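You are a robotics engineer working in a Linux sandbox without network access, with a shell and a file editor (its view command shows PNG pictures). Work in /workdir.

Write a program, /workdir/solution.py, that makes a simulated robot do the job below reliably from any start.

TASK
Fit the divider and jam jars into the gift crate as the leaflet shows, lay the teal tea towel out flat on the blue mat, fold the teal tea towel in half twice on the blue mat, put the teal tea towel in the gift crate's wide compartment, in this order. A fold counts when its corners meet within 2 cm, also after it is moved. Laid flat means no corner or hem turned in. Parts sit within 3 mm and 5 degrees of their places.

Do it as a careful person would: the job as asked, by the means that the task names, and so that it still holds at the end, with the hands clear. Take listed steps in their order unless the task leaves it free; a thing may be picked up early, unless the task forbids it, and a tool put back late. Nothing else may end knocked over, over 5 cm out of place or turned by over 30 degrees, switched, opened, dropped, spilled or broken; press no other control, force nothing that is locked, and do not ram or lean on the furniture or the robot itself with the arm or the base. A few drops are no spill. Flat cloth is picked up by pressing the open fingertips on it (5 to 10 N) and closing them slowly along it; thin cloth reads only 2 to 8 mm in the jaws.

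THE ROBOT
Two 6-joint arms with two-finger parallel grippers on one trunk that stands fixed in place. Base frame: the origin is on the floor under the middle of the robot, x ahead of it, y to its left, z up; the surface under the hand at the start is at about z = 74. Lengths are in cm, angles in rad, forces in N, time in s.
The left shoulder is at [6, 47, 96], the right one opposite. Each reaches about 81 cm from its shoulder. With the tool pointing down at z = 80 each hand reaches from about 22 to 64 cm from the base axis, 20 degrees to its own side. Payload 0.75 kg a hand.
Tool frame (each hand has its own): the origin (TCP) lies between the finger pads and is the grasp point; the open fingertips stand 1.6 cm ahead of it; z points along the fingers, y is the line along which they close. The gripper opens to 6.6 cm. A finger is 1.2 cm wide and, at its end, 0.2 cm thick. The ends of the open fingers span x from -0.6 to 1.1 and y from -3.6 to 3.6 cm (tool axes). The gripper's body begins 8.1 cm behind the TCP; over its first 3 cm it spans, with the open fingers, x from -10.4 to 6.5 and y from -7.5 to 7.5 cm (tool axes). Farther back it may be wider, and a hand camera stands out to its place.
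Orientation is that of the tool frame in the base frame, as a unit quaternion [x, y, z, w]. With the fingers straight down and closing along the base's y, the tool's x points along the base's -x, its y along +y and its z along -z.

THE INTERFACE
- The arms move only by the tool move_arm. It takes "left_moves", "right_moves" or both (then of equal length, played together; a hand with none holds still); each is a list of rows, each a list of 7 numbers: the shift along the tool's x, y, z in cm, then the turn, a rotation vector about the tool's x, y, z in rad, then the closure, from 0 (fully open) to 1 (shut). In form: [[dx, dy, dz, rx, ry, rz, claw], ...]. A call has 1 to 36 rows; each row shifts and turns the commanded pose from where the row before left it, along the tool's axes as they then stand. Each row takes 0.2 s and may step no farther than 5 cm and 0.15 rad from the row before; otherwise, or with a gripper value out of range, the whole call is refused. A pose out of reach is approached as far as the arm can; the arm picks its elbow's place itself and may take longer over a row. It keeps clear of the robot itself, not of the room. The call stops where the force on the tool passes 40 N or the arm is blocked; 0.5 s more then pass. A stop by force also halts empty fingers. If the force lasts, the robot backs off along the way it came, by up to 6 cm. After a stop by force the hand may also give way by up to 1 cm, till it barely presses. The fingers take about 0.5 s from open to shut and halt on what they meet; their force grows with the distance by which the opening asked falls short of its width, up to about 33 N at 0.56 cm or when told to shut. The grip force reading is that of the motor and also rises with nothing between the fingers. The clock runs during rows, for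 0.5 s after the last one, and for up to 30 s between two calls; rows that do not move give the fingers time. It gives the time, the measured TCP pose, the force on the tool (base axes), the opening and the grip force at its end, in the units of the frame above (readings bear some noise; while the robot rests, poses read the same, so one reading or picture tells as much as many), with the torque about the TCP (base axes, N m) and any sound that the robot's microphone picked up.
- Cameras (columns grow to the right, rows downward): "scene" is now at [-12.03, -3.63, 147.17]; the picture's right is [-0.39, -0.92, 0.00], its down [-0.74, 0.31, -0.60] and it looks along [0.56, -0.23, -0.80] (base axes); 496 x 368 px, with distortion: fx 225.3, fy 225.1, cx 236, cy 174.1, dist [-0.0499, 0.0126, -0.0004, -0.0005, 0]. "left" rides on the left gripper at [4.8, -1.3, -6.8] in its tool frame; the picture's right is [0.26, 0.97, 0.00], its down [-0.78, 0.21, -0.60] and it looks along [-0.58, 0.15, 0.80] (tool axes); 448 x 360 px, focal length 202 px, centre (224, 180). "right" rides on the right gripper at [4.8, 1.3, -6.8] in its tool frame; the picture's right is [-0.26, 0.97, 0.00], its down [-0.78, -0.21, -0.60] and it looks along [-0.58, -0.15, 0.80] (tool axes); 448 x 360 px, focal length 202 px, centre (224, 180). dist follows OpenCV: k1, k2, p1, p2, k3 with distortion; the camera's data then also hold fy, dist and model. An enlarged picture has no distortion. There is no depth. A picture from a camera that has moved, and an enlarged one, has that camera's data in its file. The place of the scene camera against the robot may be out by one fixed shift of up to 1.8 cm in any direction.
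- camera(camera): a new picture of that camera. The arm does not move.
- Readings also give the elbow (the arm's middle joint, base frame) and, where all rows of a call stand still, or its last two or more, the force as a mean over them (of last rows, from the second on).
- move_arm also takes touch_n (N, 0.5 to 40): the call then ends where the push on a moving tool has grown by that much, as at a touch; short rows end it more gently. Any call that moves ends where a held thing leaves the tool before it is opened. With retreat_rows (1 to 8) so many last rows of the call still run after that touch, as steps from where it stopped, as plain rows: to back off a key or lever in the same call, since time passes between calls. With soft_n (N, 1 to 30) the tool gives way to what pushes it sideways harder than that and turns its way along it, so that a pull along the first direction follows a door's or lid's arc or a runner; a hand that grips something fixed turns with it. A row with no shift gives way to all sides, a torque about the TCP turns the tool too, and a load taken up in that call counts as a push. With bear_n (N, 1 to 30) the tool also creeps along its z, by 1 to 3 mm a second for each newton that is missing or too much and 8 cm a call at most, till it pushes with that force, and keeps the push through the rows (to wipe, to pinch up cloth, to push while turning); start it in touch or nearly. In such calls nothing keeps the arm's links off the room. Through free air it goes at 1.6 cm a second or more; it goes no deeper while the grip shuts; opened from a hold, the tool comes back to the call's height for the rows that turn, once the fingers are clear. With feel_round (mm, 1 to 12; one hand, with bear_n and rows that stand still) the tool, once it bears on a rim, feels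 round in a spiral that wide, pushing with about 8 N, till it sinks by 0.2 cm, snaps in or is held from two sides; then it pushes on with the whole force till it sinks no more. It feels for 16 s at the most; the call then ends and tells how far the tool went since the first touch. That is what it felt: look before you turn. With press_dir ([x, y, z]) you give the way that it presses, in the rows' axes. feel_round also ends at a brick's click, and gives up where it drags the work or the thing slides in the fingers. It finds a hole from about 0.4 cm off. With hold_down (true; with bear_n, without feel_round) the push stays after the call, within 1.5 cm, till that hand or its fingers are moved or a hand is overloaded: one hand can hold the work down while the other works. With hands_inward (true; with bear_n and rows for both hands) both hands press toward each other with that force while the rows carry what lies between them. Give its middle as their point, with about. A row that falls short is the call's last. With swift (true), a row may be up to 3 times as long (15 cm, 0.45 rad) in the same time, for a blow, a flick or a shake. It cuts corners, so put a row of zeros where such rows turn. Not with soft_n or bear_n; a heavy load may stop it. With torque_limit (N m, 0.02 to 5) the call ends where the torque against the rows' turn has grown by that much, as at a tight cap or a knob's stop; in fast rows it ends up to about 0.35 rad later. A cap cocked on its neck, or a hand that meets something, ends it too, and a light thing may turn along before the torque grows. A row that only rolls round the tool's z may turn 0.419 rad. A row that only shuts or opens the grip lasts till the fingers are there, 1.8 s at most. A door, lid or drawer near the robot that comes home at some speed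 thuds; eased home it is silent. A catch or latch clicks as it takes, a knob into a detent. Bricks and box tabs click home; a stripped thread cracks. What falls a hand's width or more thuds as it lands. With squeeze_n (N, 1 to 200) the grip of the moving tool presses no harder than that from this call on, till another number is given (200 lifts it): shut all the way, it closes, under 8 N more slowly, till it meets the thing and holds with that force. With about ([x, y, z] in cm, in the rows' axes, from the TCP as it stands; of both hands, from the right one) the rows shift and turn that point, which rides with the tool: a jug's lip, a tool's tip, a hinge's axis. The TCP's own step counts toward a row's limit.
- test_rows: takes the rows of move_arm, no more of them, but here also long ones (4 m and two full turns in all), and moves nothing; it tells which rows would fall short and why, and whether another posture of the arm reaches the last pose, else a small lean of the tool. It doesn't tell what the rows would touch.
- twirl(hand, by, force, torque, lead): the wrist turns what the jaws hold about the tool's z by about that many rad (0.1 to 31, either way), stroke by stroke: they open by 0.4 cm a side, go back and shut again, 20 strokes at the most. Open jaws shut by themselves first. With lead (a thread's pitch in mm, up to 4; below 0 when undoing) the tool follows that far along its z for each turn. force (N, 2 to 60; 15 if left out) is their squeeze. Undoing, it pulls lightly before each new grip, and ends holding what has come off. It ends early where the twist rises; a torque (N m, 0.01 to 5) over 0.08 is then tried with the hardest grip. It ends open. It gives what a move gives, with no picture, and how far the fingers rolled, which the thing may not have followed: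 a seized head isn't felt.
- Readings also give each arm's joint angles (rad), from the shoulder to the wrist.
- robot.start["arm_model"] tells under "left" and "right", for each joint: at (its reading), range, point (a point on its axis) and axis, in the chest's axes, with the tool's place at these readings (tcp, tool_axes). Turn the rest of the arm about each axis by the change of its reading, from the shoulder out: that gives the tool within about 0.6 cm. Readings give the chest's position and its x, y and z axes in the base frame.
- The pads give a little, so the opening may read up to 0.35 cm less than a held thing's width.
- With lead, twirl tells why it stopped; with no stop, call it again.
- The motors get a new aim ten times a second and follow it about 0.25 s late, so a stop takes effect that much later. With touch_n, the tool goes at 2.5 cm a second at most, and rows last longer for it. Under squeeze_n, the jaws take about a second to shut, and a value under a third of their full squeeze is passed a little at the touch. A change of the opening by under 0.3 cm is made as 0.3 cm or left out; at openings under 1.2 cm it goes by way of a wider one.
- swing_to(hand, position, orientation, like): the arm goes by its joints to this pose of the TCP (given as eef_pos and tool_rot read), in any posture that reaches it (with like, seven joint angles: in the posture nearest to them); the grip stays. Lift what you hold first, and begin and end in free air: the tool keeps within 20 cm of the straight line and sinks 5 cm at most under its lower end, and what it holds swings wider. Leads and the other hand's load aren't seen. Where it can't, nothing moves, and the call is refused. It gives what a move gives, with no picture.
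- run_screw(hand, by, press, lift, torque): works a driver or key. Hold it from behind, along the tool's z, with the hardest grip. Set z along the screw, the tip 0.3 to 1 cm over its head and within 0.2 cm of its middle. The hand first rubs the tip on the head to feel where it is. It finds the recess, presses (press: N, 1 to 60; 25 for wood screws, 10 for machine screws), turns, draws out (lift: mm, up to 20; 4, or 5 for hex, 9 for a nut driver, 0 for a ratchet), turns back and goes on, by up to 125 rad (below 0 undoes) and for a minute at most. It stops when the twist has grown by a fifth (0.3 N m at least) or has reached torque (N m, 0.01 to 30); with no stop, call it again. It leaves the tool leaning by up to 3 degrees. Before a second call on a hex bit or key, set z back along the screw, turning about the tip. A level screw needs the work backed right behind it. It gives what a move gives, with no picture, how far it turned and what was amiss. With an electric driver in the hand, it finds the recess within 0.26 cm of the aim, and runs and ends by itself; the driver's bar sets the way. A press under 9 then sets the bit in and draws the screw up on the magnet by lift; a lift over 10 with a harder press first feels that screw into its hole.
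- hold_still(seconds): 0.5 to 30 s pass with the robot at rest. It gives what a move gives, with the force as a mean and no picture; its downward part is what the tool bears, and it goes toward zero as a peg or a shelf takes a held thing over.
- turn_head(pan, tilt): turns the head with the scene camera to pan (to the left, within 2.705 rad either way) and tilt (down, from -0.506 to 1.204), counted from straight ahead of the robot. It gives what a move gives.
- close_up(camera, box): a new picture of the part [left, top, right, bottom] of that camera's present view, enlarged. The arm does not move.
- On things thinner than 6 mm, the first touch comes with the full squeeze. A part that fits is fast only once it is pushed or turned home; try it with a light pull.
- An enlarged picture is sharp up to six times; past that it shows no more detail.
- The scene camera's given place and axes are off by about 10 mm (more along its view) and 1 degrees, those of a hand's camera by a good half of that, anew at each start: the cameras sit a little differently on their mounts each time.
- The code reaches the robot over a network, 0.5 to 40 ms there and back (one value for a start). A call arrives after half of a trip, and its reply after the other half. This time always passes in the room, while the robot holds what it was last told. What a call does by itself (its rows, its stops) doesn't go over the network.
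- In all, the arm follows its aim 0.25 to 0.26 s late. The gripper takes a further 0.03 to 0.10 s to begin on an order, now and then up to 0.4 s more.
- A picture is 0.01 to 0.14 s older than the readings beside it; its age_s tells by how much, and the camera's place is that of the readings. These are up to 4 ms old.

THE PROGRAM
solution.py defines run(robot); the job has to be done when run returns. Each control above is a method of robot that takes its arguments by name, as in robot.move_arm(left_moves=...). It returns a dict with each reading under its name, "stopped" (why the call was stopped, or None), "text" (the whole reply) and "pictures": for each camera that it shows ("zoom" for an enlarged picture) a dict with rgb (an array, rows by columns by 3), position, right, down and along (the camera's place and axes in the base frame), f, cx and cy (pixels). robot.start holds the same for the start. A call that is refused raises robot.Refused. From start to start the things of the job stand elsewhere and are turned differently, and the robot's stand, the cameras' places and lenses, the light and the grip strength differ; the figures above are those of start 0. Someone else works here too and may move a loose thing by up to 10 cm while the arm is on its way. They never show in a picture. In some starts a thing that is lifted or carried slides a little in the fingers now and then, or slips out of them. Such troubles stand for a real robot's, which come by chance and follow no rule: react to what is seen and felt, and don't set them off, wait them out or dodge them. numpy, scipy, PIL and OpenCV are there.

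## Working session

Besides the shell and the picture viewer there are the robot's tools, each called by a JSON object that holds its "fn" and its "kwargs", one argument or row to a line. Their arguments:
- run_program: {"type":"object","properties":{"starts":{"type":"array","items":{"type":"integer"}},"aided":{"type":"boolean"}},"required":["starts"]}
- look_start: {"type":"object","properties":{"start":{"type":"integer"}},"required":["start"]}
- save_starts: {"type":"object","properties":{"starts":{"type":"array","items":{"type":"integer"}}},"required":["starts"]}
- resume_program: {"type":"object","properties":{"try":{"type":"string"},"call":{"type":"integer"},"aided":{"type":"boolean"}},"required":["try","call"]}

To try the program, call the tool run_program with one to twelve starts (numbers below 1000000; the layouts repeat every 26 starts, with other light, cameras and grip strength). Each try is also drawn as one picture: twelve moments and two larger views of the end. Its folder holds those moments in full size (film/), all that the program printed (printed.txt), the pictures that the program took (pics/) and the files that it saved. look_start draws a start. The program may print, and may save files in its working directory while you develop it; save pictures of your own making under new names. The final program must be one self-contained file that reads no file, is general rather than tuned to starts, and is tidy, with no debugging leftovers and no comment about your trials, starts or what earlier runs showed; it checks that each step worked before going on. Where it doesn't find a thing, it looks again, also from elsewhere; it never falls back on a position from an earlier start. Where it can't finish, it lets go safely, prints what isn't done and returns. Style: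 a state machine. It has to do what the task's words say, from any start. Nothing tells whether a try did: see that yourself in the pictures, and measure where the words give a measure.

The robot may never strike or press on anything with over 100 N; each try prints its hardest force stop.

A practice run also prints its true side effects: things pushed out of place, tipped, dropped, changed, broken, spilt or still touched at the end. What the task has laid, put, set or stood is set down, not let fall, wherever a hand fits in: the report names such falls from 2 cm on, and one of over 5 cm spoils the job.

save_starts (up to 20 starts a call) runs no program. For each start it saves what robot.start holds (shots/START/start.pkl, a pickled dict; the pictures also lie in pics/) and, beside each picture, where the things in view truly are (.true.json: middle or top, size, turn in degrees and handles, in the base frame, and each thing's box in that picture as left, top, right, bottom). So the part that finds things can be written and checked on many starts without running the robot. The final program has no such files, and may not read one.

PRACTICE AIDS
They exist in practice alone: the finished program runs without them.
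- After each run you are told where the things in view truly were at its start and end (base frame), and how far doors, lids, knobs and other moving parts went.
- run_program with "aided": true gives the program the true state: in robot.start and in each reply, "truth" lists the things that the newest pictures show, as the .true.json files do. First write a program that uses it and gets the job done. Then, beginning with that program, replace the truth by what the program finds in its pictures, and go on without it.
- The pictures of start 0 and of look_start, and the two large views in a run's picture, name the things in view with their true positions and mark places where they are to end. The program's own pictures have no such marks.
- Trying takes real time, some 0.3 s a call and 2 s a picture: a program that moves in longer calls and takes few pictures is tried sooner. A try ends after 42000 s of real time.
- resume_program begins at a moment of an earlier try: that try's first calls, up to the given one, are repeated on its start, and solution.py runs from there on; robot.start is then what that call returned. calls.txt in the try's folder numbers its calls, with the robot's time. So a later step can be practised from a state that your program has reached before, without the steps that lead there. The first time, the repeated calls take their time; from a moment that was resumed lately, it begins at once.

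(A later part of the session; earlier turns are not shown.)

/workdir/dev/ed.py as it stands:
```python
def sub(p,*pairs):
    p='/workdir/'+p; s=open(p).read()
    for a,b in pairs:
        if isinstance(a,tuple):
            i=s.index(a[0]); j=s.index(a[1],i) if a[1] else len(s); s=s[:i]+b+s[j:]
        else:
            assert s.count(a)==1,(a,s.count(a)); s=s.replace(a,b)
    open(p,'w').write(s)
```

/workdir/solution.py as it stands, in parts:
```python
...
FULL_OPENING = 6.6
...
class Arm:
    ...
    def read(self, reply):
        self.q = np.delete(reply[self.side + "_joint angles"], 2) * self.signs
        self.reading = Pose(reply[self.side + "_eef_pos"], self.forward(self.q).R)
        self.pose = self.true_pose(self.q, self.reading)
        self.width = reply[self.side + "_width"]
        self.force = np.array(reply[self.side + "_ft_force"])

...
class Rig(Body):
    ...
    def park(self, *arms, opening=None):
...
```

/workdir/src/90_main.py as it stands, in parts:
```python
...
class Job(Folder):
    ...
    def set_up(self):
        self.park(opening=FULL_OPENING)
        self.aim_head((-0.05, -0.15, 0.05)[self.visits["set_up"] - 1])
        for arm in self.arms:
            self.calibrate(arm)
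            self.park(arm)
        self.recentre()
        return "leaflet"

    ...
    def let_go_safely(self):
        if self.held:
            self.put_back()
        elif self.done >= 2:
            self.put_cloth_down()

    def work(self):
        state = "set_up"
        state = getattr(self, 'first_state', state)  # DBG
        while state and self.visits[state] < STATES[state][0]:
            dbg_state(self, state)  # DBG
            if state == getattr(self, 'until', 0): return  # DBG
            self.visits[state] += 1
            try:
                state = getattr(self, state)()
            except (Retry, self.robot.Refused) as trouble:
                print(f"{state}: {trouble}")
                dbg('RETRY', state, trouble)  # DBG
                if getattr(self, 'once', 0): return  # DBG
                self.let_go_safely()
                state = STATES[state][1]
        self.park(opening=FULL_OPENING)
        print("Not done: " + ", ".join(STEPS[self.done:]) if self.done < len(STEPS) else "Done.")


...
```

```bash
cd /workdir && sed -n 331,700p src/70_folder.py
```

```text
    def lay_out(self, plan):
        for grip, _, _ in plan:
            self.pinch_corner(grip)
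        self.draw({grip.arm: [self.held_corner(grip, *stop) for stop in lift] for grip, lift, _ in plan}, 2.5)
        self.settle()
        self.draw({grip.arm: [self.held_corner(grip, *stop) for stop in lay] for grip, _, lay in plan}, 1.5)
        dbg_towel(self, 'laid'); [dbg_hand(self, grip.arm) for grip, _, _ in plan]  # DBG
        self.smooth_out(*(grip for grip, _, _ in plan))

    def free_place(self):
        """Where the towel's middle is to lie, its long side along y: on the mat and clear of the crate."""
        corners = QUADRANTS * CRATE_HALF
        rim = self.crate(at(np.linspace(corners, np.roll(corners, 1, axis=0), 30).reshape(-1, 2), 0))
        x = min(45.0, self.mat[0] + 3)
        edge = rim[np.abs(rim[:, 0] - x) < TOWEL[1] / 2 + 2, 1].max(initial=-np.inf)
        tightest = edge + 0.8 + TOWEL[0] / 2
        return np.array([x, max(np.clip(max(-2, tightest + 1.2), self.mat[1] - 2.5, self.mat[1] + 2.5), tightest)])

    def corner_pairs(self):
        """Pairs of corners that seem to share a long edge, the likeliest first; the cloth lies to the left of it."""
        corners, pairs = self.cloth.corners(), []
        for first, second in itertools.permutations(corners, 2):
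            run = {c: (c.index - first.index) % len(self.cloth.outline) * Cloth.STEP for c in corners}
            skipped = max([c.score for c in corners if 0 < run[c] < run[second]], default=0)
            score = (first.score + second.score + 0.1 * (first.hems[1] == second.hems[0]) - max(skipped - 0.4, 0)
                     - 0.03 * max(0, 30 - run[second], run[second] - 49) - 0.012 * max(0, 42 - run[second]))
            if not 30 < run[second] < min(35, 1.12 * dist(first.p, second.p)):
                pairs.append((score, first, second))
        return sorted(pairs, key=lambda pair: -pair[0])

    def spread_further(self):
        """Lays the towel out by two corners, or first brings one of them within reach or away from the other."""
        pairs = self.corner_pairs()[:3]
        if self.fetched is not None:
            pairs.sort(key=lambda pair: dist(pair[1].p, self.fetched) > 3)
        self.fetched = None
        for _, first, second in pairs:
            way = 1 if along(heading(second.p - first.p) - 0.9)[0] > 0 else -1
            shoulder, x = self.right.shoulder[:2], np.clip(first.p[0] + 1, 31, 37)
            if way > 0 and first.p[0] < 50 and dist(first.p, shoulder) > EASY_REACH + 3:
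                return self.slide_corner(self.left, first, np.array([x, shoulder[1] + np.sqrt(EASY_REACH ** 2 - (x - shoulder[0]) ** 2)]))
            plans = self.lay_plans(first, second, self.free_place(), way)
            for plan in filter(self.has_room, plans):
                return self.lay_out(plan)
            if plans and dist(first.p, second.p) < 28:
                return self.slide_corner(plans[0][0][0].arm, first, np.array([max(30, first.p[0] - 4), first.p[1] - 6 * way]))
            if not plans and way > 0 and dist(second.p, self.left.shoulder[:2]) > FAR_REACH:
                return self.draw_nearer(self.left, second)
        raise Retry("no two corners of the towel are within reach")

    def lying(self):
        """The cloth's middle, the way along it to the right, and its size."""
        pose, size = self.cloth.rectangle()
        return pose.p[:2], along(pose.yaw) * -np.sign(np.sin(pose.yaw)), size

    def pull_taut(self):
        """Wipes the corners of the worse long edge apart and outward, which unrolls its hem and flattens humps."""
        middle, way = self.cloth.rectangle(TOWEL)[0].p[:2], self.lying()[1]
        axes = np.array([way, across(way)])

        def flaw(side):
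            edge = middle + np.linspace((-1, side), (1, side), 40) * TOWEL / 2 @ axes
            return np.linalg.norm(edge[:, None] - self.cloth.outline, axis=-1).min(axis=1).max()

        side, pulls = max((-1, 1), key=flaw), {}
        for arm, end, corner in zip(self.arms, (-1, 1), self.cloth.quad(way)[:, (side + 1) // 2]):
            outward = axes * [[end], [side]]
            lack = np.maximum(TOWEL / 2 - outward @ (corner - middle), 0)
            pulls[arm] = corner - (2.2, 1.2) @ outward, (lack + (1.1, 0.5)) @ outward
        self.wipe(pulls)

    # -- folding

    def fold_lengthwise(self):
        """Lifts the towel by the middles of its short edges, so that it hangs doubled, and lays it down hems first."""
        left, right = self.cloth.quad(self.lying()[1]).mean(axis=1)
        middle, way = (left + right) / 2, unit(right - left)

        def plan(option):
            flip, y = option

            def hands(middle, height, way=(0.0, -1.0), trail=0.0, stretch=0.15):
                half = np.multiply(way, dist(left, right) / 2 - 1.6 + stretch)
                return {arm: self.tool(arm, middle + side * half, height, heading(way) + yaw, -trail * across(way), True)
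                        for arm, side, yaw in zip(self.arms, (-1, 1), (0, flip))}

            return hands(middle, 0, way, stretch=0), [hands(middle, 7, way), hands(middle, 17.5, way), hands((24, y), 17.5)], [
                hands((x, y), height, trail=trail) for x, height, trail in (
                    (24, 15.5, 0), (32.5, 12.5, 0.05), (38.75, 6.5, 0.3), (43, 2.5, 0.5), (45, 0.8, 0.5))]

        gather, lift, lay = first_that_works(plan, list(itertools.product((np.pi, 0), self.free_place()[1] + np.arange(6))))
        self.close_on(lambda _: gather, 5, 6)
        self.check_cloth(*self.arms)
        self.draw(routes_of(lift), 2.5)
        self.settle()
        self.draw(routes_of(lay), 1.5)
        dbg_towel(self, 'down')  # DBG
        self.slip_off(self.arms, along(0))

    def fold_crosswise(self):
        """Draws the strip to the left, so that the left hand can reach its other end, and rolls it back over itself."""
        arm, height = self.left, 5.0
        middle, way, size = self.lying()
        near, far = self.cloth.quad(way)[0]
        self.take_hems(arm, self.right, near, far, way, 1.8)
        spot, yaw = arm.tip[:2], heading(across(way))
        self.lift_end(arm, [self.tool(arm, spot + 2 * way, 4, yaw)], near, -way)
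        start = np.array([spot[0], size[0] - 7])
        self.draw({arm: [self.tool(arm, spot, 2, 0.0), self.tool(arm, start, 1.5, 0.0)]}, 2.5)
        self.sight_cloth(middle + start - spot, size[::-1] / 2 + 6)
        dbg_towel(self, 'dragged', False); dbg_cloth(self)  # DBG
        way = self.lying()[1]
        corner = self.cloth.quad(way)[1, 0]
        inset, lip = (arm.tip[:2] - corner) @ across(way), size[0] - (corner - arm.tip[:2]) @ way
        dbg('  inset %.1f lip %.1f' % (inset, lip), way)  # DBG
        end = corner + (inset - 0.3) * across(way) - (lip + 0.4) * way

        def roll_to(stops, step):
            self.draw({arm: [self.tool(arm, xy, z, heading(across(way)), -trail * way) for xy, z, trail in stops]}, step)

        roll_to([(start + 1.5 * way, 0.7 * height, 0.2), (start + 5 * way, height, 0.5), (start + 15 * way, height, 0.5),
                 (end - 10 * way, height, 0.4), (end - 2 * way, height, 0.3)], 1.5)
        for _ in range(4):
            self.sight_cloth(corner + inset * across(way), (14, 14))
            crept = self.cloth.reach_along(corner + np.outer(np.arange(1, 5, 0.5), across(way)), way) * way
            corner, end = corner + crept, end + crept
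            dbg_towel(self, 'rolled', False); dbg_cloth(self); dbg('  crept', crept, corner)  # DBG
            if (end - arm.tip[:2]) @ way < 1.3:
                break
            roll_to([(end - 0.8 * way, height, 0.3)], 1.0)
        roll_to([(end, 1.2, 0.3)], 1.0)
        dbg_towel(self, 'down'); dbg_hand(self, arm)  # DBG
        self.slip_off([arm], way)

    # -- stowing

    def stow_plan(self, offset):
        """Tool poses that lay the hanging towel along the wide compartment, and the way they lead. The towel's middle
        hangs `offset` cm toward the tool's yaw from the fingers."""
        arm, plans = self.right, []
        for side, facing in itertools.product((-1, 1), repeat=2):
            way = side * self.crate.R[:2, 1]
            try:
                poses = [self.tool(arm, self.crate([WIDE_X - facing * offset, side * y, 0]), CRATE_FLOOR + height,
                                   heading(facing * self.crate.R[:2, 0]), -trail * way) for y, height, trail in (
                    (-14, 30, 0), (-14, 23, 0), (-11, 19, 0), (-9, 17, 0), (-2, 9.5, 0.1), (5, 3, 0.2), (7, 1.2, 0.2))]
            except Retry:
                continue
            plans.append((abs(arm.inverse(poses[0])[5]) + 2 * (side == facing), poses, way))
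        if not plans:
            raise Retry("the wide compartment is out of reach")
        return min(plans, key=lambda plan: plan[0])[1:]

    def stow(self):
        arm, way = self.right, self.lying()[1]
        near, far = self.cloth.quad(way)[1]
        (hang, *lay), onward = self.stow_plan(dist(near, far) / 2 - INSET - 0.7)
        self.take_hems(arm, self.left, near, far, -way, 3.7)
        lift = [self.tool(arm, arm.tip[:2] - back * way, height, heading(across(way)))
                for back, height in ((0, 4), (3, 12), (10, 22), (10, 30))]
        self.lift_end(arm, lift[:2], near, way)
        self.draw({arm: [*lift[2:], hang]}, 1.5)
        self.settle()
        self.draw({arm: lay}, 1.2)
        dbg_towel(self, 'down'); dbg_hand(self, arm)  # DBG
        self.slip_off([arm], onward)

    def shows_stowed_towel(self, view):
        """Whether the towel lies smooth in the wide compartment, with nothing of it over the rim."""
        pitch = 0.2
        points = plan_points((WIDE_X, 0), WIDE_HALF + 6, pitch)
        outside = np.any(np.abs(points - (WIDE_X, 0)) > WIDE_HALF + 0.6, axis=-1)
        on_floor, on_rim = (teal_at(view, self.crate(at(points, z))) for z in (CRATE_FLOOR + 0.5, CRATE_RIM))
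        dbg('stowed? %.0f %.1f %.3f' % (on_floor.sum() * 0.04, opened(on_rim & outside, 1).sum() * 0.04, rumpled_share(on_floor, pitch)))  # DBG
        return (on_floor.sum() * pitch ** 2 > 110 and opened(on_rim & outside, 1).sum() * pitch ** 2 < 4
                and rumpled_share(on_floor, pitch) < 0.07)
```

```bash
cd /workdir && cat src/60_towel_vision.py && cat dev/logwrap.py dev/tw.py dev/full.py dev/res.py dev/f4.py dev/sum.sh
```

```text
# ---------------------------------------------------------------- the towel as seen from above

TOWEL = np.array([45.0, 33.0])
CLOTH_Z = TABLE_Z + 0.1
CHECK, STRIPE = 5.85, 2.0
FIRST_STRIPE = {True: 5.6, False: 4.05}
QUADRANTS = np.array([[1, 1], [-1, 1], [-1, -1], [1, -1]])


def is_teal(rgb):
    r, g, b = np.moveaxis(rgb, -1, 0)
    return (g - r > 0.3 * g) & (np.abs(g - b) < 0.45 * (g - r)) & (g > 40)


def teal_at(view, points):
    pixels = view.project(points)
    return is_teal(view.sample(cv2.GaussianBlur(view.rgb, (0, 0), 0.7), pixels)) & view.sees(pixels)


def rumpled_share(teal, pitch):
    """The share of the cloth on this raster in which the checks do not keep to straight rows and columns."""
    shares = []
    for angle in range(-12, 13):
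        checks = ndimage.rotate(opened(teal, 1), angle, order=0)
        cloth = closed(checks, 1.6 / pitch)
        regular = np.outer(*(checks.sum(axis=k) > 0.4 * cloth.sum(axis=k) for k in (1, 0)))
        shares.append(opened((regular != checks) & cloth, 1).sum() / max(cloth.sum(), 1))
    return min(shares)


class Corner:
    """A point of the outline that looks like a corner of the towel. `sides` lead away from it, backward and forward
    along the outline; `hems` tells for each whether it is white, as two of the towel's four edges are."""

    def __init__(self, index, p, sides, score, hems):
        self.index, self.p, self.sides, self.score, self.hems = index, p, sides, score, hems
        self.inward = unit(sides.sum(axis=0))


class Cloth:
    """The towel's mask and outline (anticlockwise, a point every STEP cm) on a raster of the table top."""
    PITCH, STEP = 0.15, 0.25

    def __init__(self, points, top, mask):
        self.points, self.mask, self.teal = points, mask, is_teal(top)
        self.top = top  # DBG
        self.tealness = (top[..., 1] - top[..., 0]) / (top[..., 1] + 1)
        self.outline = self.trace()

    def trace(self):
        contour = max(cv2.findContours(self.mask.astype(np.uint8), cv2.RETR_EXTERNAL, cv2.CHAIN_APPROX_NONE)[0], key=len)
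        line = ndimage.gaussian_filter1d(self.points[contour[:, 0, 1], contour[:, 0, 0]], 1.0, axis=0, mode="wrap")
        if cv2.contourArea(line.astype(np.float32), oriented=True) < 0:
            line = line[::-1]
        run = np.cumsum(np.linalg.norm(line - np.roll(line, 1, axis=0), axis=1))
        return np.array([np.interp(np.arange(0, run[-1], self.STEP), run, v, period=run[-1]) for v in line.T]).T

    def sample(self, image, xy):
        cells = np.moveaxis((np.asarray(xy) - self.points[0, 0]) / self.PITCH, -1, 0)
        return ndimage.map_coordinates(image.astype(np.float32), cells, order=1)

    def surroundings(self):
        """The middle and half size of a box around the cloth."""
        low, high = self.outline.min(axis=0), self.outline.max(axis=0)
        return (low + high) / 2, (high - low) / 2 + 6

    def reach_along(self, starts, way):
        """How far the cloth's edge lies beyond these points."""
        steps = np.arange(-6, 10, 0.1)
        inside = self.sample(self.mask, starts[:, None] + steps[:, None] * way) > 0.5
        return float(np.median(np.where(inside, steps, steps[0]).max(axis=1)))

    def corners(self):
        """The outline's sharp points, those whose checks run as at a corner of the towel first."""
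        back, ahead = (unit(np.roll(self.outline, k * int(2.5 / self.STEP), axis=0) - self.outline) for k in (1, -1))
        bend = wrap(np.arctan2(*ahead.T[::-1]) - np.arctan2(*-back.T[::-1]))
        peaks = np.flatnonzero((bend > 0.7) & (bend == ndimage.maximum_filter1d(bend, int(4 / self.STEP), mode="wrap")))
        return sorted((self.corner_at(k) for k in peaks), key=lambda corner: -corner.score)

    def corner_near(self, xy):
        corner = min(self.corners(), key=lambda corner: dist(corner.p, xy), default=None)
        if corner is None or dist(corner.p, xy) > 5:
            raise Retry("a corner of the towel is not where it was")
        return corner

    def corner_at(self, index):
        p, n = self.outline[index], len(self.outline)
        sides = np.array([unit(self.outline[(index + k * int(3.5 / self.STEP)) % n]
                               - self.outline[(index + k * int(0.75 / self.STEP)) % n]) for k in (-1, 1)])
        grid = plan_points((3.4, 3.4), (3.2, 3.2), 0.2)
        best = (-1.0, None)
        for turns in itertools.product((-0.2, 0, 0.2), repeat=2):
            axes = np.array([along(heading(side) + a) for side, a in zip(sides, turns)])
            patch = self.sample(np.clip(self.tealness, 0.15, 0.5), p + grid @ axes).ravel()
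            for hems, *scales in itertools.product(itertools.product((True, False), repeat=2), *[(0.85, 1.0)] * 2):
                stripes = [np.abs(wrap((grid[..., k] / scales[k] - FIRST_STRIPE[hems[k]]) * 2 * np.pi / CHECK))
                           < np.pi * STRIPE / CHECK for k in (0, 1)]
                white = (stripes[0] | stripes[1]).ravel()
                score = -unit(patch - patch.mean()) @ unit(white - white.mean())
                best = max(best, (score - 0.15 * np.abs(turns).sum() - 0.3 * (2 - sum(scales)), hems))
        return Corner(index, p, sides, *best)

    def rectangle(self, size=None):
        """The level pose (x along the longer side) and size of the rectangle that fits the outline best."""
        middle, sides, angle = cv2.minAreaRect(self.outline.astype(np.float32))
        yaw = np.radians(angle) + np.pi / 2 * (sides[1] > sides[0])

        def misfit(x):
            local = level_pose(x[:2], x[2]).inv()(at(self.outline, TABLE_Z))[:, :2]
            return np.max(np.abs(local) - (x[3:] if size is None else size) / 2, axis=1)

        x = least_squares(misfit, np.r_[middle, yaw, max(sides), min(sides)], loss="cauchy", f_scale=0.3).x
        return level_pose(x[:2], x[2]), x[3:]

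    def quad(self, way):
        """The outermost points [near, far] at the start and at the end of the cloth, which runs along `way`."""
        return np.array([[self.outline[np.argmax(self.outline @ (end * way + side * across(way)))]
                          for side in (-1, 1)] for end in (-1, 1)])

    def flaw(self, pose, size):
        """How far at the most the outline and this rectangle stray from each other."""
        local = pose.inv()(at(self.outline, TABLE_Z))[:, :2]
        corners = np.linalg.norm(local[:, None] - QUADRANTS * size / 2, axis=-1).min(axis=0)
        return max(np.abs(np.max(np.abs(local) - size / 2, axis=1)).max(), corners.max() - 0.3)

    def edges(self):
        """The lengths of its two ends and of its two sides, and how far it is from being a rectangle."""
        pose, size = self.rectangle()
        quad = self.quad(along(pose.yaw))
        return [dist(*end) for end in quad], [dist(*side) for side in quad.swapaxes(0, 1)], self.flaw(pose, size)

    def is_flat(self, short, uneven=1.6):
        """Whether it lies open with no edge much shorter than the towel's."""
        ends, sides, flaw = self.edges()
        return min(ends) > TOWEL[1] - short and min(sides) > TOWEL[0] - short - 1 and flaw < uneven

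    def is_folded(self, times):
        """Corners that miss each other make the folded towel longer or wider by half of their gap."""
        ends, sides, flaw = self.edges()
        return abs(max(ends) - TOWEL[1] / 2) < 1.2 and abs(max(sides) - TOWEL[0] / times) < 1.4 and flaw < 1.6


def find_cloth(view, mat, centre, half):
    """The towel within centre ± half: its teal checks, with the white between and around them."""
    pitch = Cloth.PITCH
    points = plan_points(centre, half, pitch)
    pixels = view.project(at(points, CLOTH_Z))
    seen, top = view.sees(pixels), view.sample(cv2.GaussianBlur(view.rgb, (0, 0), 0.7), pixels)
    teal = opened(is_teal(top) & seen, 2)
    if not teal.any():
        return None
    beyond = np.max(np.abs(view.onto(pixels) - mat) - MAT_HALF, axis=-1)
    on_mat, on_table = (beyond < -0.3) & seen, (beyond > 0.3) & seen
    near = ndimage.distance_transform_edt(~teal) * pitch < np.where(on_mat, 2.8, 1.7)
    near &= ~has_colour(top, *WOOD[:2], 0.35)
    bare = (on_table & ~near & is_pale(top)).astype(np.float32)
    table, weight = (cv2.blur(image, (80, 80)) for image in (top[..., 1] * bare, bare))
    mask = closed(teal | near & (top[..., 1] * weight > 1.14 * table), 1.5 / pitch)
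    if np.any(on_mat & ~near):
        blueness = (top[..., 2] - top[..., 1]) / (top[..., 2] + top[..., 1] + 1)
        limit = (np.median(blueness[on_mat & ~near]) + np.median(blueness[mask])) / 2
        mask = np.where(on_mat, near & (blueness < limit), mask & (blueness < limit))
    mask = closed(mask, 2) | closed(mask, 2.5 / pitch) & on_table
    labels, count = ndimage.label(opened(ndimage.binary_fill_holes(mask), 2))
    mask = labels == np.argmax(np.bincount(labels[teal], minlength=count + 2)[1:]) + 1
    return Cloth(points, top, mask) if mask.sum() * pitch ** 2 > 10 else None


import pickle as _pk, time as _tm
np.set_printoptions(precision=2, suppress=True, linewidth=170)
class _Log:
    def __init__(s, robot):
        s.r = robot; s.start = robot.start; s.Refused = robot.Refused; s.f = open('log.pkl', 'wb'); s.n = 0
        s.truth = robot.start.get('truth')
        _pk.dump(('start', {}, s.strip(robot.start), 0), s.f)
    def strip(s, r):
        r = dict(r); r['pictures'] = {c: {k: v for k, v in p.items() if k != 'rgb'} for c, p in r.get('pictures', {}).items()}; return r
    def __getattr__(s, name):
        def f(**k):
            t = _tm.time(); s.n += 1; r = getattr(s.r, name)(**k); s.truth = r.get('truth')
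            _pk.dump((name, k, s.strip(r), _tm.time() - t), s.f); s.f.flush(); return r
        return f
    def thing(s, name):
        return min((t for t in s.truth or [] if name in t['name']), key=lambda t: len(t['name']), default=None)

def pack(v): return dict(rgb=v.rgb.astype(np.uint8),f=v.f,cx=v.centre[0],cy=v.centre[1],position=v.pose.p,right=v.pose.R[:,0],down=v.pose.R[:,1],along=v.pose.R[:,2],clear=v.clear>0)
_dbg=open('dbg.txt','w'); _keep=open('keep.pkl','wb')
def dbg(*a,keep=None):
    print(*a,file=_dbg,flush=True)
    if keep: _pk.dump((' '.join(map(str,a)),[pack(k) if isinstance(k,View) else (k.p,k.R) if isinstance(k,Pose) else k for k in keep]),_keep); _keep.flush()
def truth_towel(g):
    t=g.robot.thing('towel'); return t and np.array(t['own_corners'])
def dbg_towel(g,tag,pic=True):
    if not g.robot.start.get('truth'): return
    if pic: g.survey(*(((45,0),(25,35)) if g.right.tip[1]>-30 or g.right.width>1 else (g.crate.p[:2],(20,20))),(TABLE_Z,TABLE_Z+25*(tag in('hang',))))
    t=g.robot.thing('towel')
    if t: dbg('T',g.robot.n,tag,'w',g.left.width,g.right.width,'top',t['top_z'],'open',t['lies_open'],*(['box',t['corners']] if t['lies_open']<.33 else []),t['own_corners'],'gaps',gaps(t['own_corners']))
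def gaps(c):
    return [g for g in (round(dist(c[i],c[j]),1) for i,j in((0,1),(2,3),(0,3),(1,2),(0,2),(1,3))) if g<15]
def dbg_cloth(g):
    C=g.cloth; P,size=C.rectangle()
    dbg('  rect',P.p[:2],round(P.yaw,2),size,'flaw %.2f'%C.flaw(P,size),keep=(C.top.astype(np.uint8),C.points[0,0],C.outline,truth_towel(g)))
def see2(g,tag):
    g.survey_towel(); dbg_towel(g,tag,False); snap(g,'see%d'%g.robot.n); dbg_cloth(g)
def boot(robot,cls):
    r=_Log(robot); g=cls(r); g.park(opening=6.6); g.aim_head(-0.05)
    for a in g.arms: g.calibrate(a); g.park(a)
    g.recentre(); g.survey_crate(); return g
def see(g,tag):
    C=g.survey_towel(); dbg_towel(g,tag,False); snap(g,'see%d'%g.robot.n); oc=truth_towel(g)
    P,size=C.rectangle(); Q,_=C.rectangle(TOWEL)
    dbg('  rect',P.p[:2],round(P.yaw,2),size,'flaw %.2f %.2f'%(C.flaw(P,size),C.flaw(Q,TOWEL)),keep=(C.top.astype(np.uint8),C.points[0,0],C.outline,oc)); dbg('  view',keep=(_last[0],g.mat,C.points[[0,-1],[0,-1]],oc))
    name=lambda c:'' if oc is None else '%d/%.1f'%(np.argmin(np.linalg.norm(oc[:,:2]-c.p,axis=1)),np.linalg.norm(oc[:,:2]-c.p,axis=1).min())
    pairs=g.corner_pairs()
    dbg('  pairs',[('%.2f'%s,name(a),name(b)) for s,a,b in pairs[:3]])
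    return pairs
def dbg_hand(g,arm,tag=''):
    if not g.robot.start.get('truth'): return
    v=g.survey(arm.tip[:2],(8,8),(TABLE_Z,arm.tip[2]+2)).rgb.astype(np.uint8)
    h=g.robot.close_up(camera=arm.side,box=[104,50,344,242])['pictures']['zoom']['rgb']
    dbg('  hand',tag,keep=(cv2.resize(v,(330,245)),cv2.resize(h,(305,245))))
def _plain(o):
    if isinstance(o,np.ndarray) or o is None or isinstance(o,(str,int,float,bool,np.generic)): return o
    if isinstance(o,(list,tuple)): return type(o)(map(_plain,o))
    if isinstance(o,dict): return {k:_plain(v) for k,v in o.items() if k!='pictures'}
    return ('@obj',type(o).__name__,{k:('@arm',v.side) if k=='arm' else _plain(v) for k,v in o.__dict__.items() if k not in('robot','arms')})
def _live(o,g=None):
    if isinstance(o,tuple) and o and isinstance(o[0],str) and o[0]=='@arm': return getattr(g,o[1])
    if isinstance(o,tuple) and o and isinstance(o[0],str) and o[0]=='@obj':
        c=globals()[o[1]]; x=c.__new__(c); x.__dict__.update({k:_live(v,g) for k,v in o[2].items()}); return x
    if isinstance(o,(list,tuple)): return type(o)(_live(v,g) for v in o)
    if isinstance(o,dict): return {k:_live(v,g) for k,v in o.items()}
    return o
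def snap(g,tag,*extra):
    c,g.cloth=g.cloth,None; _pk.dump((_plain(g),_plain(extra)),open(f'snap_{tag}.pkl','wb')); g.cloth=c; dbg('SNAP',tag,'call',g.robot.n)
def restore(robot,run,tag,cls):
    s,extra=_pk.load(open(f'/workdir/runs/{run}/snap_{tag}.pkl','rb')); g=_live(s); g.__class__=cls; g.robot=_Log(robot); g.arms=(g.left,g.right)
    [a.__dict__.setdefault('adrift',False) for a in g.arms]; g.robot.start=dict(g.robot.start,truth=g.robot.start.get('truth') or [1]); return (g,*_live(extra,g))
def variant():
    p='/workdir/tmp/variant'; n=int(open(p).read()); open(p,'w').write(str(n+1)); dbg('VARIANT',n); return n

_last=[None]; _sv=Rig.survey
def _survey(s,*a,**k):
    v=_sv(s,*a,**k); _last[0]=v; return v
Rig.survey=_survey

def dbg_crate(g):
    v=g.survey(g.crate.p[:2],(18,18),(TABLE_Z,TABLE_Z+7)); dbg_towel(g,'stowed',False)
    R=g.right; c=g.crate([WIDE_X,0,0]); g.go(R,R.reach(at(c[:2]-[8,0],TABLE_Z+22),0,(-.3,0)),opening=6.6); h=g.look(R)
    dbg('  hand','crate',keep=(cv2.resize(v.rgb.astype(np.uint8),(330,245)),cv2.resize(h.rgb.astype(np.uint8),(305,245)))); dbg('  crateviews',keep=(v,h,g.crate))
    t=g.robot.thing('towel')
    if t: dbg('T local',g.crate.inv()(np.array(t['own_corners']+t['corners'])).round(1).tolist())
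def last(robot,cls):
    q=open('/workdir/tmp/run').read().split('\n'); run,tag=q[0].split()[:2]
    if len(q)>1 and q[1].strip(): open('/workdir/tmp/run','w').write('\n'.join(q[1:]))
    dbg('FROM',run,tag); return restore(robot,run,tag,cls)
def dbg_state(g,state):
    dbg('STATE',state,g.robot.n); snap(g,'%d'%g.robot.n,state)
_st=Folder.survey_towel
def _survey_towel(g,*a,**k):
    C=_st(g,*a,**k); dbg_towel(g,'see',False); dbg_cloth(g); dbg('  edges',*[np.round(e,1) for e in C.edges()]); dbg('  view',keep=(_last[0],g.mat,C.points[[0,-1],[0,-1]],truth_towel(g))); return C
Folder.survey_towel=_survey_towel
def run(robot):
    Job(_Log(robot)).work()
def run(robot):
    A=open('/workdir/tmp/run').readline().split()[2:]
    g,g.first_state=last(robot,Job); g.visits=dict.fromkeys(STATES,0)
    g.smoothings=0; d={'smooth':2,'spread':2,'first_fold':3,'second_fold':4,'put_away':5}
    if g.first_state in d: g.done,g.first_state=d[g.first_state],'check_towel'
    elif not hasattr(g,'done'): g.done=0
    g.once='once' in A; g.halt='halt' in A; [exec(a,globals(),dict(g=g)) for a in A if '=' in a]; g.work()
import glob,re,sys,numpy as np
np.set_printoptions(precision=1,suppress=True,linewidth=200,sign='+',floatmode='fixed')
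for pat in sys.argv[1:]:
  for d in sorted(glob.glob('/workdir/runs/'+pat+'*')):
    txt=open(d+'/dbg.txt').read()
    if ' dragged ' not in txt: continue
    i=txt.rfind('STATE second_fold',0,txt.rindex(' dragged ')); j=txt.rfind('\nT ',0,i); S={}; last=None
    for l in txt[max(j,0):].split('STATE put_away')[0].split('\n'):
        m=re.match(r'T \d+ (\w+) .*(\[\[[^\[\]]*\](, \[[^\[\]]*\]){3}\]) gaps',l)
        if m: k=m.group(1); S[k if k!='see' or 'dragged' in S else 'pre']=np.array(eval(m.group(2)))
    t=int(S['see'][1,2]<S['see'][0,2]); # index of the strip's top ply (inner after the fold)
    t=1 if S.get('pre') is None else int(S['pre'][1,2]>S['pre'][0,2])
    o=lambda k:(S[k][1-t]-S[k][t]) if k in S else ''
    b=S['see'][2:].mean(0); m=re.findall(r'inset ([\d.]+) lip ([\d.]+)',txt)
    print(d.split('/')[-1].replace('_start','/').ljust(7),'pre',o('pre')[:2],'held',o('held'),'drag',o('dragged'),'END outer',(S['see'][1-t]-b)[:2],'inner',(S['see'][t]-b)[:2],'bottom moved',(b-S['rolled'][2:].mean(0))[:2],*m[-1:] )
#!/bin/bash
for d in /workdir/runs/$1*; do echo -n "${d##*/}: "; grep -E "^STATE (spread|smooth|first|second|put)|RETRY|SLIDE|STOP.*(force|block)|seated False|second look|^T [0-9]+ (see|stowed).*gaps \[[0-9]\.|stowed\?|^pinch 0" $d/dbg.txt | sed -E 's/^T [0-9]+ see.*gaps //; s/^T [0-9]+ stowed.*gaps/END/; s/STATE //; s/, /,/g; s/^pinch ([0-9.]+).*/w\1/' | cut -c1-70 | tr '\n' ';'; echo " jarF=$(grep -c 'jar False' $d/dbg.txt)"; done
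```

```bash
cd /workdir && cat src/50_packer.py
```

```text
# ---------------------------------------------------------------- divider and jars

GRIP_DEPTH = 1.5
JAR_WIDTH, JAR_LIFT = 4.3, 8.0
DIVIDER_TILT = -0.15


def divider_pose(x, y, foot, tilt):
    """The divider's top face when the middle of its foot is at this height and this far from its place."""
    return Pose([SLOT_X + x, y, foot], rot_y(tilt)) @ Pose(DIVIDER[2] * UP)


class Packer(Rig):
    """Fits the parts into the crate with the right hand. Their poses (top faces) are kept in the crate's frame."""

    def __init__(self, robot):
        super().__init__(robot)
        self.plan = self.crate = self.divider = self.held = self.origin = None
        self.lids, self.divider_fitted = {}, False

    # -- looking

    def read_plan(self):
        self.park(self.right)
        for y in (-15, -40, 10, 35):
            self.plan = self.plan or read_leaflet(self.survey(self.mat + [30, y], (5, 30), (TABLE_Z, TABLE_Z + 22)))
        self.plan = self.plan or self.search(read_leaflet, self.mat + [30, -15], (5, 45), (TABLE_Z, TABLE_Z + 22))
        if not self.plan:
            raise Retry("the leaflet could not be read")

    def survey_crate(self):
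        """Finds the crate and its parts; what the head cannot make out is looked for from the hand."""
        self.park(self.right)
        guesses = self.search(guess_crate, np.array([48, -20]), (28, 55))
        if self.crate:
            guesses = [guess for guess in guesses if abs(wrap(guess.yaw - self.crate.yaw)) < np.pi / 4] + [self.crate]
        if not guesses:
            raise Retry("the crate is not in view")
        view = self.survey(guesses[0].p[:2], (23, 23), (TABLE_Z, TABLE_Z + LID_TOP))
        crate = fit_crate(view, guesses, 1.6, 0.35) or fit_crate(self.look_over(self.right, guesses[0].p[:2]), guesses, 1.6, 0.35)
        if crate is None:
            raise Retry("the crate could not be made out")
        lids = {colour: crate @ lid for colour, lid in self.lids.items() if shows_lid(view, colour, crate @ lid)}
        lids |= find_lids(view, crate)
        divider = crate @ self.divider if self.divider_fitted else find_divider(view, crate)
        if divider is None or len(lids) < len(POCKETS):
            dbg('crate second look', divider, list(lids), keep=(view, crate))  # DBG
            other = self.look_over(self.right, crate.p[:2])
            lids, divider = find_lids(other, crate) | lids, divider or find_divider(other, crate)
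        self.crate, self.divider = crate, divider and between_walls(crate.inv() @ divider)
        self.lids = {colour: crate.inv() @ lid for colour, lid in lids.items()}
        if not self.sight_crate(view, 0.8) and not self.sight_crate(self.look_over(self.right, crate.p[:2]), 0.7):
            self.crate = None
            raise Retry("the crate could not be made out")
        self.lids = {colour: self.crate.inv() @ lid for colour, lid in lids.items()}

    def crate_in(self, view, least):
        for lid in self.lids.values():
            view.hide((self.crate @ lid)(JAR_BODY))
        if self.divider:
            view.hide((self.crate @ self.divider)(DIVIDER_BODY))
        crate = fit_crate(view, [self.crate], 0.8, least)
        dbg('crate', '%.2f' % fit_crate.share, crate and self.crate.inv()(crate.p), keep=fit_crate.share < 0.7 and (view, self.crate))  # DBG
        return crate

    def sight_crate(self, view, least=0.6):
        """Corrects the crate's pose from a picture; one from the hand makes it right for the arm's present posture."""
        crate = self.crate_in(view, least)
        self.crate = crate or self.crate
        return crate is not None

    def place_of(self, colour):
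        return Pose(at(POCKETS[self.plan.index(colour)], LID_TOP))

    def loose_jars(self):
        """The jars that are not in their pockets, the one nearest to the rack first; those not seen come last."""
        loose = [c for c in self.plan if c not in self.lids or dist(self.lids[c].p, self.place_of(c).p) > 0.8]
        return sorted(loose, key=lambda c: self.lids[c].p[0] if c in self.lids else np.inf)

    # -- holding

    def grasp_for(self, places, turns):
        """The tool's pose against a part's top face that best reaches it at all these places; the fingers close
        across the crate, turned from that by one of `turns`."""
        options = []
        for yaw, lean in itertools.product(np.add.outer([-np.pi / 2, np.pi / 2], turns).ravel(), np.arange(-0.4, 0.41, 0.05)):
            R = pointing_down(yaw, lean * along(yaw))
            grasp = Pose(-GRIP_DEPTH * UP - FINGERTIP * R[:, 2], R)
            margin = min(self.right.margin(self.crate @ place @ grasp) for place in places)
            options.append((min(margin, 0.25) - 0.5 * abs(lean) - 0.1 * abs(np.cos(yaw)) + 0.01 * margin, margin, grasp))
        _, margin, grasp = max(options, key=lambda option: option[0] - 10 * (option[1] < 0.02))
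        if margin < 0.02:
            raise Retry("a part is out of reach")
        return grasp

    def approach(self, pose, opening):
        self.go(self.right, pose.raised(8), pose.raised(4), opening=opening)
        return self.look(self.right)

    def take(self, part, grasp, width):
        """Grips the part whose top face is at this pose."""
        arm = self.right
        self.go(arm, (part @ grasp).raised(1.2), step=1.2)
        self.go(arm, part @ grasp, step=0.6)
        self.grip([arm], 0)
        dbg('take', arm.width, arm.pose.p - arm.goal.p)  # DBG
        if abs(arm.width - width) > 0.35:
            self.let_go(width + 1.2)
            raise Retry("the grip missed")
        self.held, self.origin = arm.pose.inv() @ part, self.crate.inv() @ part

    @property
    def carried(self):
        """The held part's pose in the crate's frame."""
        return self.crate.inv() @ self.right.pose @ self.held

    def check_hold(self):
        if self.right.width < 0.5:
            dbg('SLIP', self.carried.p)  # DBG
            self.held = None
            raise Retry("a part slipped out of the fingers")

    def carry(self, *places, step, free=True):
        """Takes the held part through these poses."""
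        self.go(self.right, *(self.crate @ place @ self.held.inv() for place in places), step=step, free=free)
        self.check_hold()

    def lift(self, top):
        self.carry(Pose(at(self.carried.p, top), self.carried.R), step=1.2)

    def sweep(self, place, way):
        """Slides the held part to this pose, pushing on along `way` while friction holds it back; gives the last aim."""
        for extra in np.arange(0.3, 1.31, 0.2):
            aim = place.shifted(np.multiply(way, extra))
            self.carry(aim, step=0.15, free=False)
            if (self.carried.p - place.p) @ way > -0.05:
                break
        dbg('sweep', extra, self.carried([0, 0, -4.8]) - [SLOT_X, 0, 0], self.right.force)  # DBG
        return aim

    def seat(self, force, lowest):
        """Presses the held part down for as long as it sinks, or to about `lowest`; gives its top's height."""
        for _ in range(8):
            before = self.carried.p[2]
            self.press(self.right, force, np.zeros((8, 3)), [0] * 8)
            self.check_hold()
            if self.carried.p[2] > before - 0.1 or self.carried.p[2] < lowest:
                break
        return self.carried.p[2]

    def ease_off(self, height):
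        self.jump(self.right, self.right.pose.raised(height))

    def let_go(self, opening):
        self.grip([self.right], opening, count=3, wait=1)
        self.held = None
        self.ease_off(0.8)
        self.go(self.right, self.right.pose.raised(6), step=1.5)

    def put_back(self):
        """Sets the held part down where it was taken from; the divider goes in askew, to clear the walls."""
        place = self.origin if self.right.width > 2 else Pose(self.origin.p * [1, 0, 1], rot_z(0.2))
        self.lift(place.p[2] + JAR_LIFT)
        self.carry(place.raised(JAR_LIFT), place.raised(1), step=1.5)
        self.seat(4, place.p[2] - 0.2)
        self.let_go(self.right.width + 1.2)

    # -- the divider

    def insert_divider(self, side):
        """Lands the divider on the nearer posts, slides one end to its wall so that the other clears the rim,
        and sweeps the low edge across until it catches in both slots."""
        self.lift(DIVIDER_TOP + 6.4)
        self.carry(divider_pose(0.75, -0.15 * side, 6.5, DIVIDER_TILT), step=1.0)
        self.divider = self.carried
        self.sight_crate(self.look(self.right))
        self.carry(divider_pose(0.75, -0.15 * side, 4.7, DIVIDER_TILT), step=0.4)
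        posts = self.seat(5, DIVIDER_TOP + 2) - DIVIDER[2]
        dbg('landed', self.carried([0, 0, -4.8]) - [SLOT_X, 0, 0])  # DBG
        self.ease_off(0.2)
        aim = self.sweep(divider_pose(0.7, 0.25 * side, posts - 0.05, DIVIDER_TILT), [0, side, 0])
        self.carry(aim.raised(-0.4), step=0.15, free=False)
        foot = self.carried.p[2] - DIVIDER[2]
        dbg('sweep drop %.2f' % (posts - foot))  # DBG
        seated = foot > posts - 0.75 and self.sweep_into_slots(min(posts, foot))
        dbg('seated', seated, self.carried.p)  # DBG
        if not seated:
            self.ease_off(0.5)
            self.level_divider()
        return seated

    def sweep_into_slots(self, foot):
        self.carry(divider_pose(0.6, 0, foot - 0.4, DIVIDER_TILT), step=0.15, free=False)
        self.sweep(divider_pose(-0.25, 0, foot - 0.6, DIVIDER_TILT), [-1, 0, 0])
        self.carry(divider_pose(-0.4, 0, foot - 1.0, 0), divider_pose(-0.15, 0, foot - 1.4, 0), step=0.15, free=False)
        return self.seat(5, DIVIDER_TOP - 0.3) < DIVIDER_TOP + 0.7

    def level_divider(self):
        """Presses the divider on the crate's end wall, which levels it if it has turned in the fingers."""
        ledge = divider_pose(CRATE_WALL / 2 - CRATE_HALF[0] - SLOT_X, 0, CRATE_RIM, 0)
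        self.lift(ledge.p[2] + 3.5)
        self.carry(ledge.raised(3.5), step=1.0)
        self.carry(ledge.raised(0.6), step=0.4, free=False)
        self.seat(5, ledge.p[2] - 0.5)
        dbg('levelled', self.carried.p - ledge.p)  # DBG
        self.ease_off(0.5)

    def fit_divider(self):
        grasp = self.grasp_for([self.divider, divider_pose(0, 0, CRATE_FLOOR, 0), divider_pose(0, 0, 7, DIVIDER_TILT)], [0.0])
        view = self.approach(self.crate @ self.divider @ grasp, 3.2)
        if not shows_divider(view, self.crate @ self.divider) or not self.sight_crate(view):
            raise Retry("the divider is not where it was")
        self.take(self.crate @ self.divider, grasp, DIVIDER[0] - 0.1)
        self.held = Pose(self.held.p * [1, 0, 1], grasp.R.T)
        if not any(self.insert_divider(side) for side in getattr(self, 'sides', (1, -1) * 2)):
            raise Retry("the divider does not go into its slots")
        self.let_go(2.6)

    # -- the jars

    def lid_offset(self, view, colour):
        """How much higher than reckoned the held lid shows in the hand's picture."""
        reckoned = self.right.pose @ self.held
        lid = fit_lid(view, colour, reckoned, np.outer(np.arange(-1.6, 0.8, 0.1), UP), (0.02, 0.1, 0.3))
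        dbg('held', lid and (self.right.pose.inv() @ lid).p, '%.2f' % fit_lid.share, keep=lid is None and (view, self.crate))  # DBG
        return lid and lid.p[2] - reckoned.p[2]

    def follow_slide(self, colour, offset):
        """Looks whether the jar has slid down in the fingers since its lid had this offset, and allows for that."""
        view = self.look(self.right)
        now = self.lid_offset(view, colour)
        if None not in (now, offset) and now < offset - 0.35:
            dbg('SLIDE %.2f' % (now - offset))  # DBG
            self.held = self.held @ Pose((now - offset) * UP)
        return view

    def insert_jar(self, colour, aim, offset):
        """Lowers the jar onto its pocket and presses lightly; if it stays on the rim it is lifted again."""
        self.carry(aim.raised(3.6), step=1.0)
        view = self.follow_slide(colour, offset)
        view.hide((self.right.pose @ self.held)(JAR_BODY))
        if not self.crate_in(view, 0.25):
            raise Retry("the crate is not where it was")
        self.carry(aim.raised(2.8), step=0.4)
        self.carry(aim.raised(1.7), step=0.3, free=False)
        dbg('over', self.carried([0, 0, -6.8]) - at(self.place_of(colour).p, 0.6))  # DBG
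        seated = self.seat(3, LID_TOP) < LID_TOP + 0.6
        if not seated:
            self.ease_off(0.6)
            self.lift(LID_TOP + 4.4)
        dbg('jar', seated)  # DBG
        return seated

    def fit_jar(self, colour):
        place, lid = self.place_of(colour), self.lids[colour]
        grasp = self.grasp_for([pose.raised(h) for pose in (lid, place) for h in (0, JAR_LIFT)], np.linspace(-0.6, 0.6, 5))
        if not self.sight_crate(self.approach(self.crate @ place @ grasp, 5.8)):
            raise Retry("the crate is not where it was")
        lid = standing_lid(self.approach(self.crate @ lid @ grasp, 5.8), colour, self.crate @ lid, 0.9, 0.05)
        if lid is None:
            raise Retry(f"the {colour} jar is not where it was")
        self.take(lid, grasp, JAR_WIDTH)
        del self.lids[colour]
        offset = self.lid_offset(self.look(self.right), colour)
        self.lift(LID_TOP + JAR_LIFT)
        self.carry(place.raised(JAR_LIFT), step=2.5)
        self.follow_slide(colour, offset)
        if not any(self.insert_jar(colour, place.shifted([0, y, 0]), offset) for y in (0, -0.17, 0.17, -0.33)):
            raise Retry(f"the {colour} jar does not go into its pocket")
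        self.lids[colour] = place
        self.let_go(5.3)
```

```bash
cd /workdir && cp -r src tmp/src_205 && python3 - <<'E'
exec(open('/workdir/dev/ed.py').read())
sub('src/90_main.py',
("""    def work(self):
""","""    def insist(self, action):
        for _ in range(3):
            try:
                return action()
            except (Retry, self.robot.Refused) as trouble:
                print(trouble)

    def work(self):
"""),
("""                self.let_go_safely()
""","""                self.insist(self.let_go_safely)
"""),
("""        self.park(opening=FULL_OPENING)
        print(""","""        self.insist(lambda: self.park(opening=FULL_OPENING))
        print("""))
sub('src/50_packer.py',("getattr(self, 'sides', (1, -1) * 2)","(1, -1) * 2"))
E
cat > dev/final.sh <<'E'
#!/bin/bash
cd /workdir; cat src/[0-9]*.py | grep -v '# DBG' > solution.py; python3 -m py_compile solution.py; grep -n 'dbg\|\.share' solution.py; wc -l solution.py
E
bash dev/final.sh; python3 dev/f4.py 189 185; bash dev/sum.sh 189
```

```text
1917 solution.py
189/1   pre [+0.2 +0.2] held [-0.6 -0.2 -0.2] drag [-1.0 +0.1 -1.4] END outer [-0.9 +1.5] inner [+0.1 -0.2] bottom moved [+0.1 -0.1] ('6.4', '3.2')
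189/10  pre [+0.0 +0.1] held [+0.5 +0.0 -0.1] drag [+1.0 +0.1 +0.0] END outer [+1.7 -1.2] inner [+0.9 -1.9] bottom moved [-0.3 -0.8] ('6.7', '3.5')
189/14  pre [+0.0 +0.2] held [-0.3 -0.5 -0.8] drag [-0.7 +0.1 -1.3] END outer [+0.1 +2.2] inner [+0.2 -0.6] bottom moved [-0.7 +0.5] ('6.3', '3.2')
189/16  pre [-0.1 +0.0] held [-0.4 +0.1 -0.3] drag [-0.6 +0.3 -0.2] END outer [+0.4 +0.0] inner [+0.8 -0.4] bottom moved [-0.1 +0.2] ('6.6', '3.8')
189/18  pre [-0.1 -0.3] held [-0.5 -0.4 -0.2] drag [-0.6 +0.0 -0.5] END outer [-0.4 +1.3] inner [+0.3 +0.4] bottom moved [+0.0 +0.1] ('6.5', '3.8')
189/20  pre [+0.2 +0.1] held [-0.4 +0.1 -0.2] drag [-0.5 +0.4 -0.3] END outer [+0.4 +0.6] inner [+0.8 -0.3] bottom moved [+0.1 -0.8] ('6.7', '3.8')
189/23  pre [+0.0 +0.0] held [-0.3 -0.2 -0.2] drag [-0.7 +0.2 -0.3] END outer [+0.4 +0.7] inner [+0.9 -0.2] bottom moved [-0.1 +0.2] ('7.0', '3.8')
189/24  pre [+0.1 +0.0] held [-0.5 +0.1 -0.2] drag [-0.5 +0.1 -0.2] END outer [+0.4 +0.4] inner [+0.6 -0.0] bottom moved [+0.1 +0.0] ('6.7', '3.7')
189/25  pre [+0.1 +0.2] held [-0.4 +0.1 -0.3] drag [-0.6 +0.2 -0.2] END outer [+0.2 +0.3] inner [+0.5 +0.0] bottom moved [+0.0 -0.3] ('6.9', '3.5')
185/13  pre [+0.1 +0.2] held [+0.1 +0.1 -0.2] drag [-0.2 +0.1 -0.2] END outer [+0.3 -0.9] inner [+0.5 -1.2] bottom moved [-0.1 -0.8] ('6.6', '4.7')
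185/15  pre [+0.2 +0.0] held [-0.1 -0.2 -0.2] drag [-0.4 +0.3 -0.7] END outer [+0.4 -0.9] inner [+1.1 -2.5] bottom moved [+0.8 -1.8] ('6.3', '4.0')
185/16  pre [+0.2 +0.3] held [-2.8 -0.9 -3.6] drag [-1.2 +1.6 -2.4] END outer [+1.3 -0.8] inner [+1.9 -1.5] bottom moved [+0.4 -0.7] ('6.4', '5.2')
185/17  pre [+0.1 +0.4] held [+0.0 +0.3 -0.4] drag [-0.3 +0.2 -0.3] END outer [+0.3 -3.1] inner [+0.4 -3.0] bottom moved [-0.1 +0.0] ('6.7', '4.0')
185/19  pre [+0.0 +0.0] held [-0.6 -0.1 -0.6] drag [-0.6 +0.3 -0.8] END outer [-0.2 +0.7] inner [+0.3 -0.1] bottom moved [+0.0 -1.0] ('6.1', '5.7')
185/22  pre [+0.0 +0.1] held [-0.2 +0.2 -0.6] drag [-0.6 -0.1 -0.5] END outer [+0.8 -1.5] inner [+1.1 -1.9] bottom moved [-0.0 -1.4] ('6.5', '3.8')
185/9   pre [+0.1 +0.2] held [-0.4 +0.1 -0.5] drag [-0.7 +0.4 -0.4] END outer [+0.2 +0.4] inner [+0.8 -0.3] bottom moved [+0.0 +0.1] ('7.0', '5.5')
189_start1: spread 184;spread 195;first_fold 227;[0.3,0.4];second_fold 247;w0.28;[2.0,0.6,2.1,0.7,1.6,0.7];put_away 286;w0.41;stowed? 151 0.0 0.015;END [2.0,0.4,2.0,0.6,2.0,0.9]; jarF=0
189_start10: spread 197;spread 208;first_fold 240;[0.2,0.3];second_fold 260;w0.3;[1.0,0.3,2.2,2.1,2.1,2.1];put_away 299;w0.36;stowed? 168 0.0 0.079;stowed? 165 0.0 0.002;END [0.8,0.3,2.3,2.2,2.0,2.5]; jarF=2
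189_start14: spread 193;spread 204;first_fold 236;[0.2,0.3];second_fold 256;w0.19;RETRY second_fold the fingers missed a layer of the towel;[0.3,0.3];second_fold 286;w0.16;RETRY second_fold the fingers missed a layer of the towel;[0.2,0.3];second_fold 316;w0.26;[2.9,0.4,2.6,0.7,2.2,0.6];put_away 355;w0.49;stowed? 141 0.0 0.073;stowed? 166 0.0 0.005;END [2.2,0.5,1.8,0.4,2.1,0.9]; jarF=1
189_start15: RETRY place_jars a part slipped out of the fingers;spread 200;spread 211;RETRY spread the towel is not in the fingers;spread 231;STOP stopped in row 20 (right hand): the force on the tool passed its ;STOP stopped in row 4 (right hand): the force on the tool passed its l;RETRY spread it found no way there; nothing moved;spread 239;RETRY spread it found no way there; nothing moved;spread 248;RETRY spread the towel is not in the fingers;spread 258;RETRY spread the towel is not in the fingers; jarF=1
189_start16: spread 194;spread 205;first_fold 237;[0.2,0.1];second_fold 258;w0.26;[0.6,0.3,0.7,0.9,0.6,0.9];put_away 297;w0.43;stowed? 167 0.0 0.021;END [0.4,0.3,0.5,0.7,0.5,0.6]; jarF=1
189_start17: spread 199;spread 210;first_fold 242;[0.2,0.4];second_fold 262;w0.22;RETRY second_fold the fingers missed a layer of the towel;[0.2,0.4];second_fold 292;w0.28;RETRY second_fold the fingers missed a layer of the towel;[0.3,0.5];second_fold 322;w0.25;RETRY second_fold the fingers missed a layer of the towel;[0.3,0.5];second_fold 352;w0.27;RETRY second_fold the fingers missed a layer of the towel;[0.3,0.5]; jarF=2
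189_start18: spread 195;spread 206;first_fold 238;[0.3,0.5];second_fold 258;w0.3;[1.1,0.5,1.6,0.4,1.1,0.8];put_away 297;w0.49;stowed? 173 0.0 0.045;END [1.3,0.2,1.8,0.3,1.6,0.5]; jarF=1
189_start20: RETRY place_jars a part slipped out of the fingers;RETRY place_jars the green jar does not go into its pocket;spread 254;spread 265;first_fold 297;[0.2,0.3];second_fold 317;w0.25;[1.0,0.3,1.0,0.9,0.7,1.0];put_away 356;w0.43;stowed? 175 0.0 0.015;END [0.8,0.4,0.8,0.5,0.9,0.8]; jarF=5
189_start21: seated False [-7.57 -0.2   6.8 ];seated False [-7.82  0.    6.68];seated False [-7.77  0.38  6.65];seated False [-7.83  0.    6.56];RETRY place_divider the divider does not go into its slots;RETRY place_divider the divider is not where it was;RETRY place_divider the divider is not where it was;RETRY place_divider the divider is not where it was;RETRY place_divider the divider is not where it was;RETRY place_divider the divider is not where it was;RETRY place_divider the divider is not where it was;RETRY place_divider the divider is not where it was; jarF=0
189_start23: RETRY place_jars the crate is not where it was;spread 221;spread 232;spread 264;spread 296;first_fold 329;[0.2,0.6];second_fold 349;w0.29;[1.1,0.5,1.0,1.3,1.1,0.8];put_away 388;w0.43;stowed? 180 0.0 0.006;END [0.7,0.2,1.2,0.8,1.1,0.9]; jarF=2
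189_start24: spread 182;spread 193;first_fold 225;[0.2,0.4];second_fold 245;w0.25;[0.6,0.4,1.0,0.6,0.7,0.7];put_away 284;w0.41;stowed? 183 0.0 0.019;END [0.6,0.4,1.1,0.9,0.8,1.2]; jarF=0
189_start25: spread 191;spread 202;first_fold 234;[0.2,0.4];second_fold 254;w0.24;[0.5,0.3,0.9,0.5,0.5,0.8];put_away 293;w0.38;stowed? 163 0.0 0.025;END [0.3,0.7,1.0,0.4,0.5,1.1]; jarF=1
```

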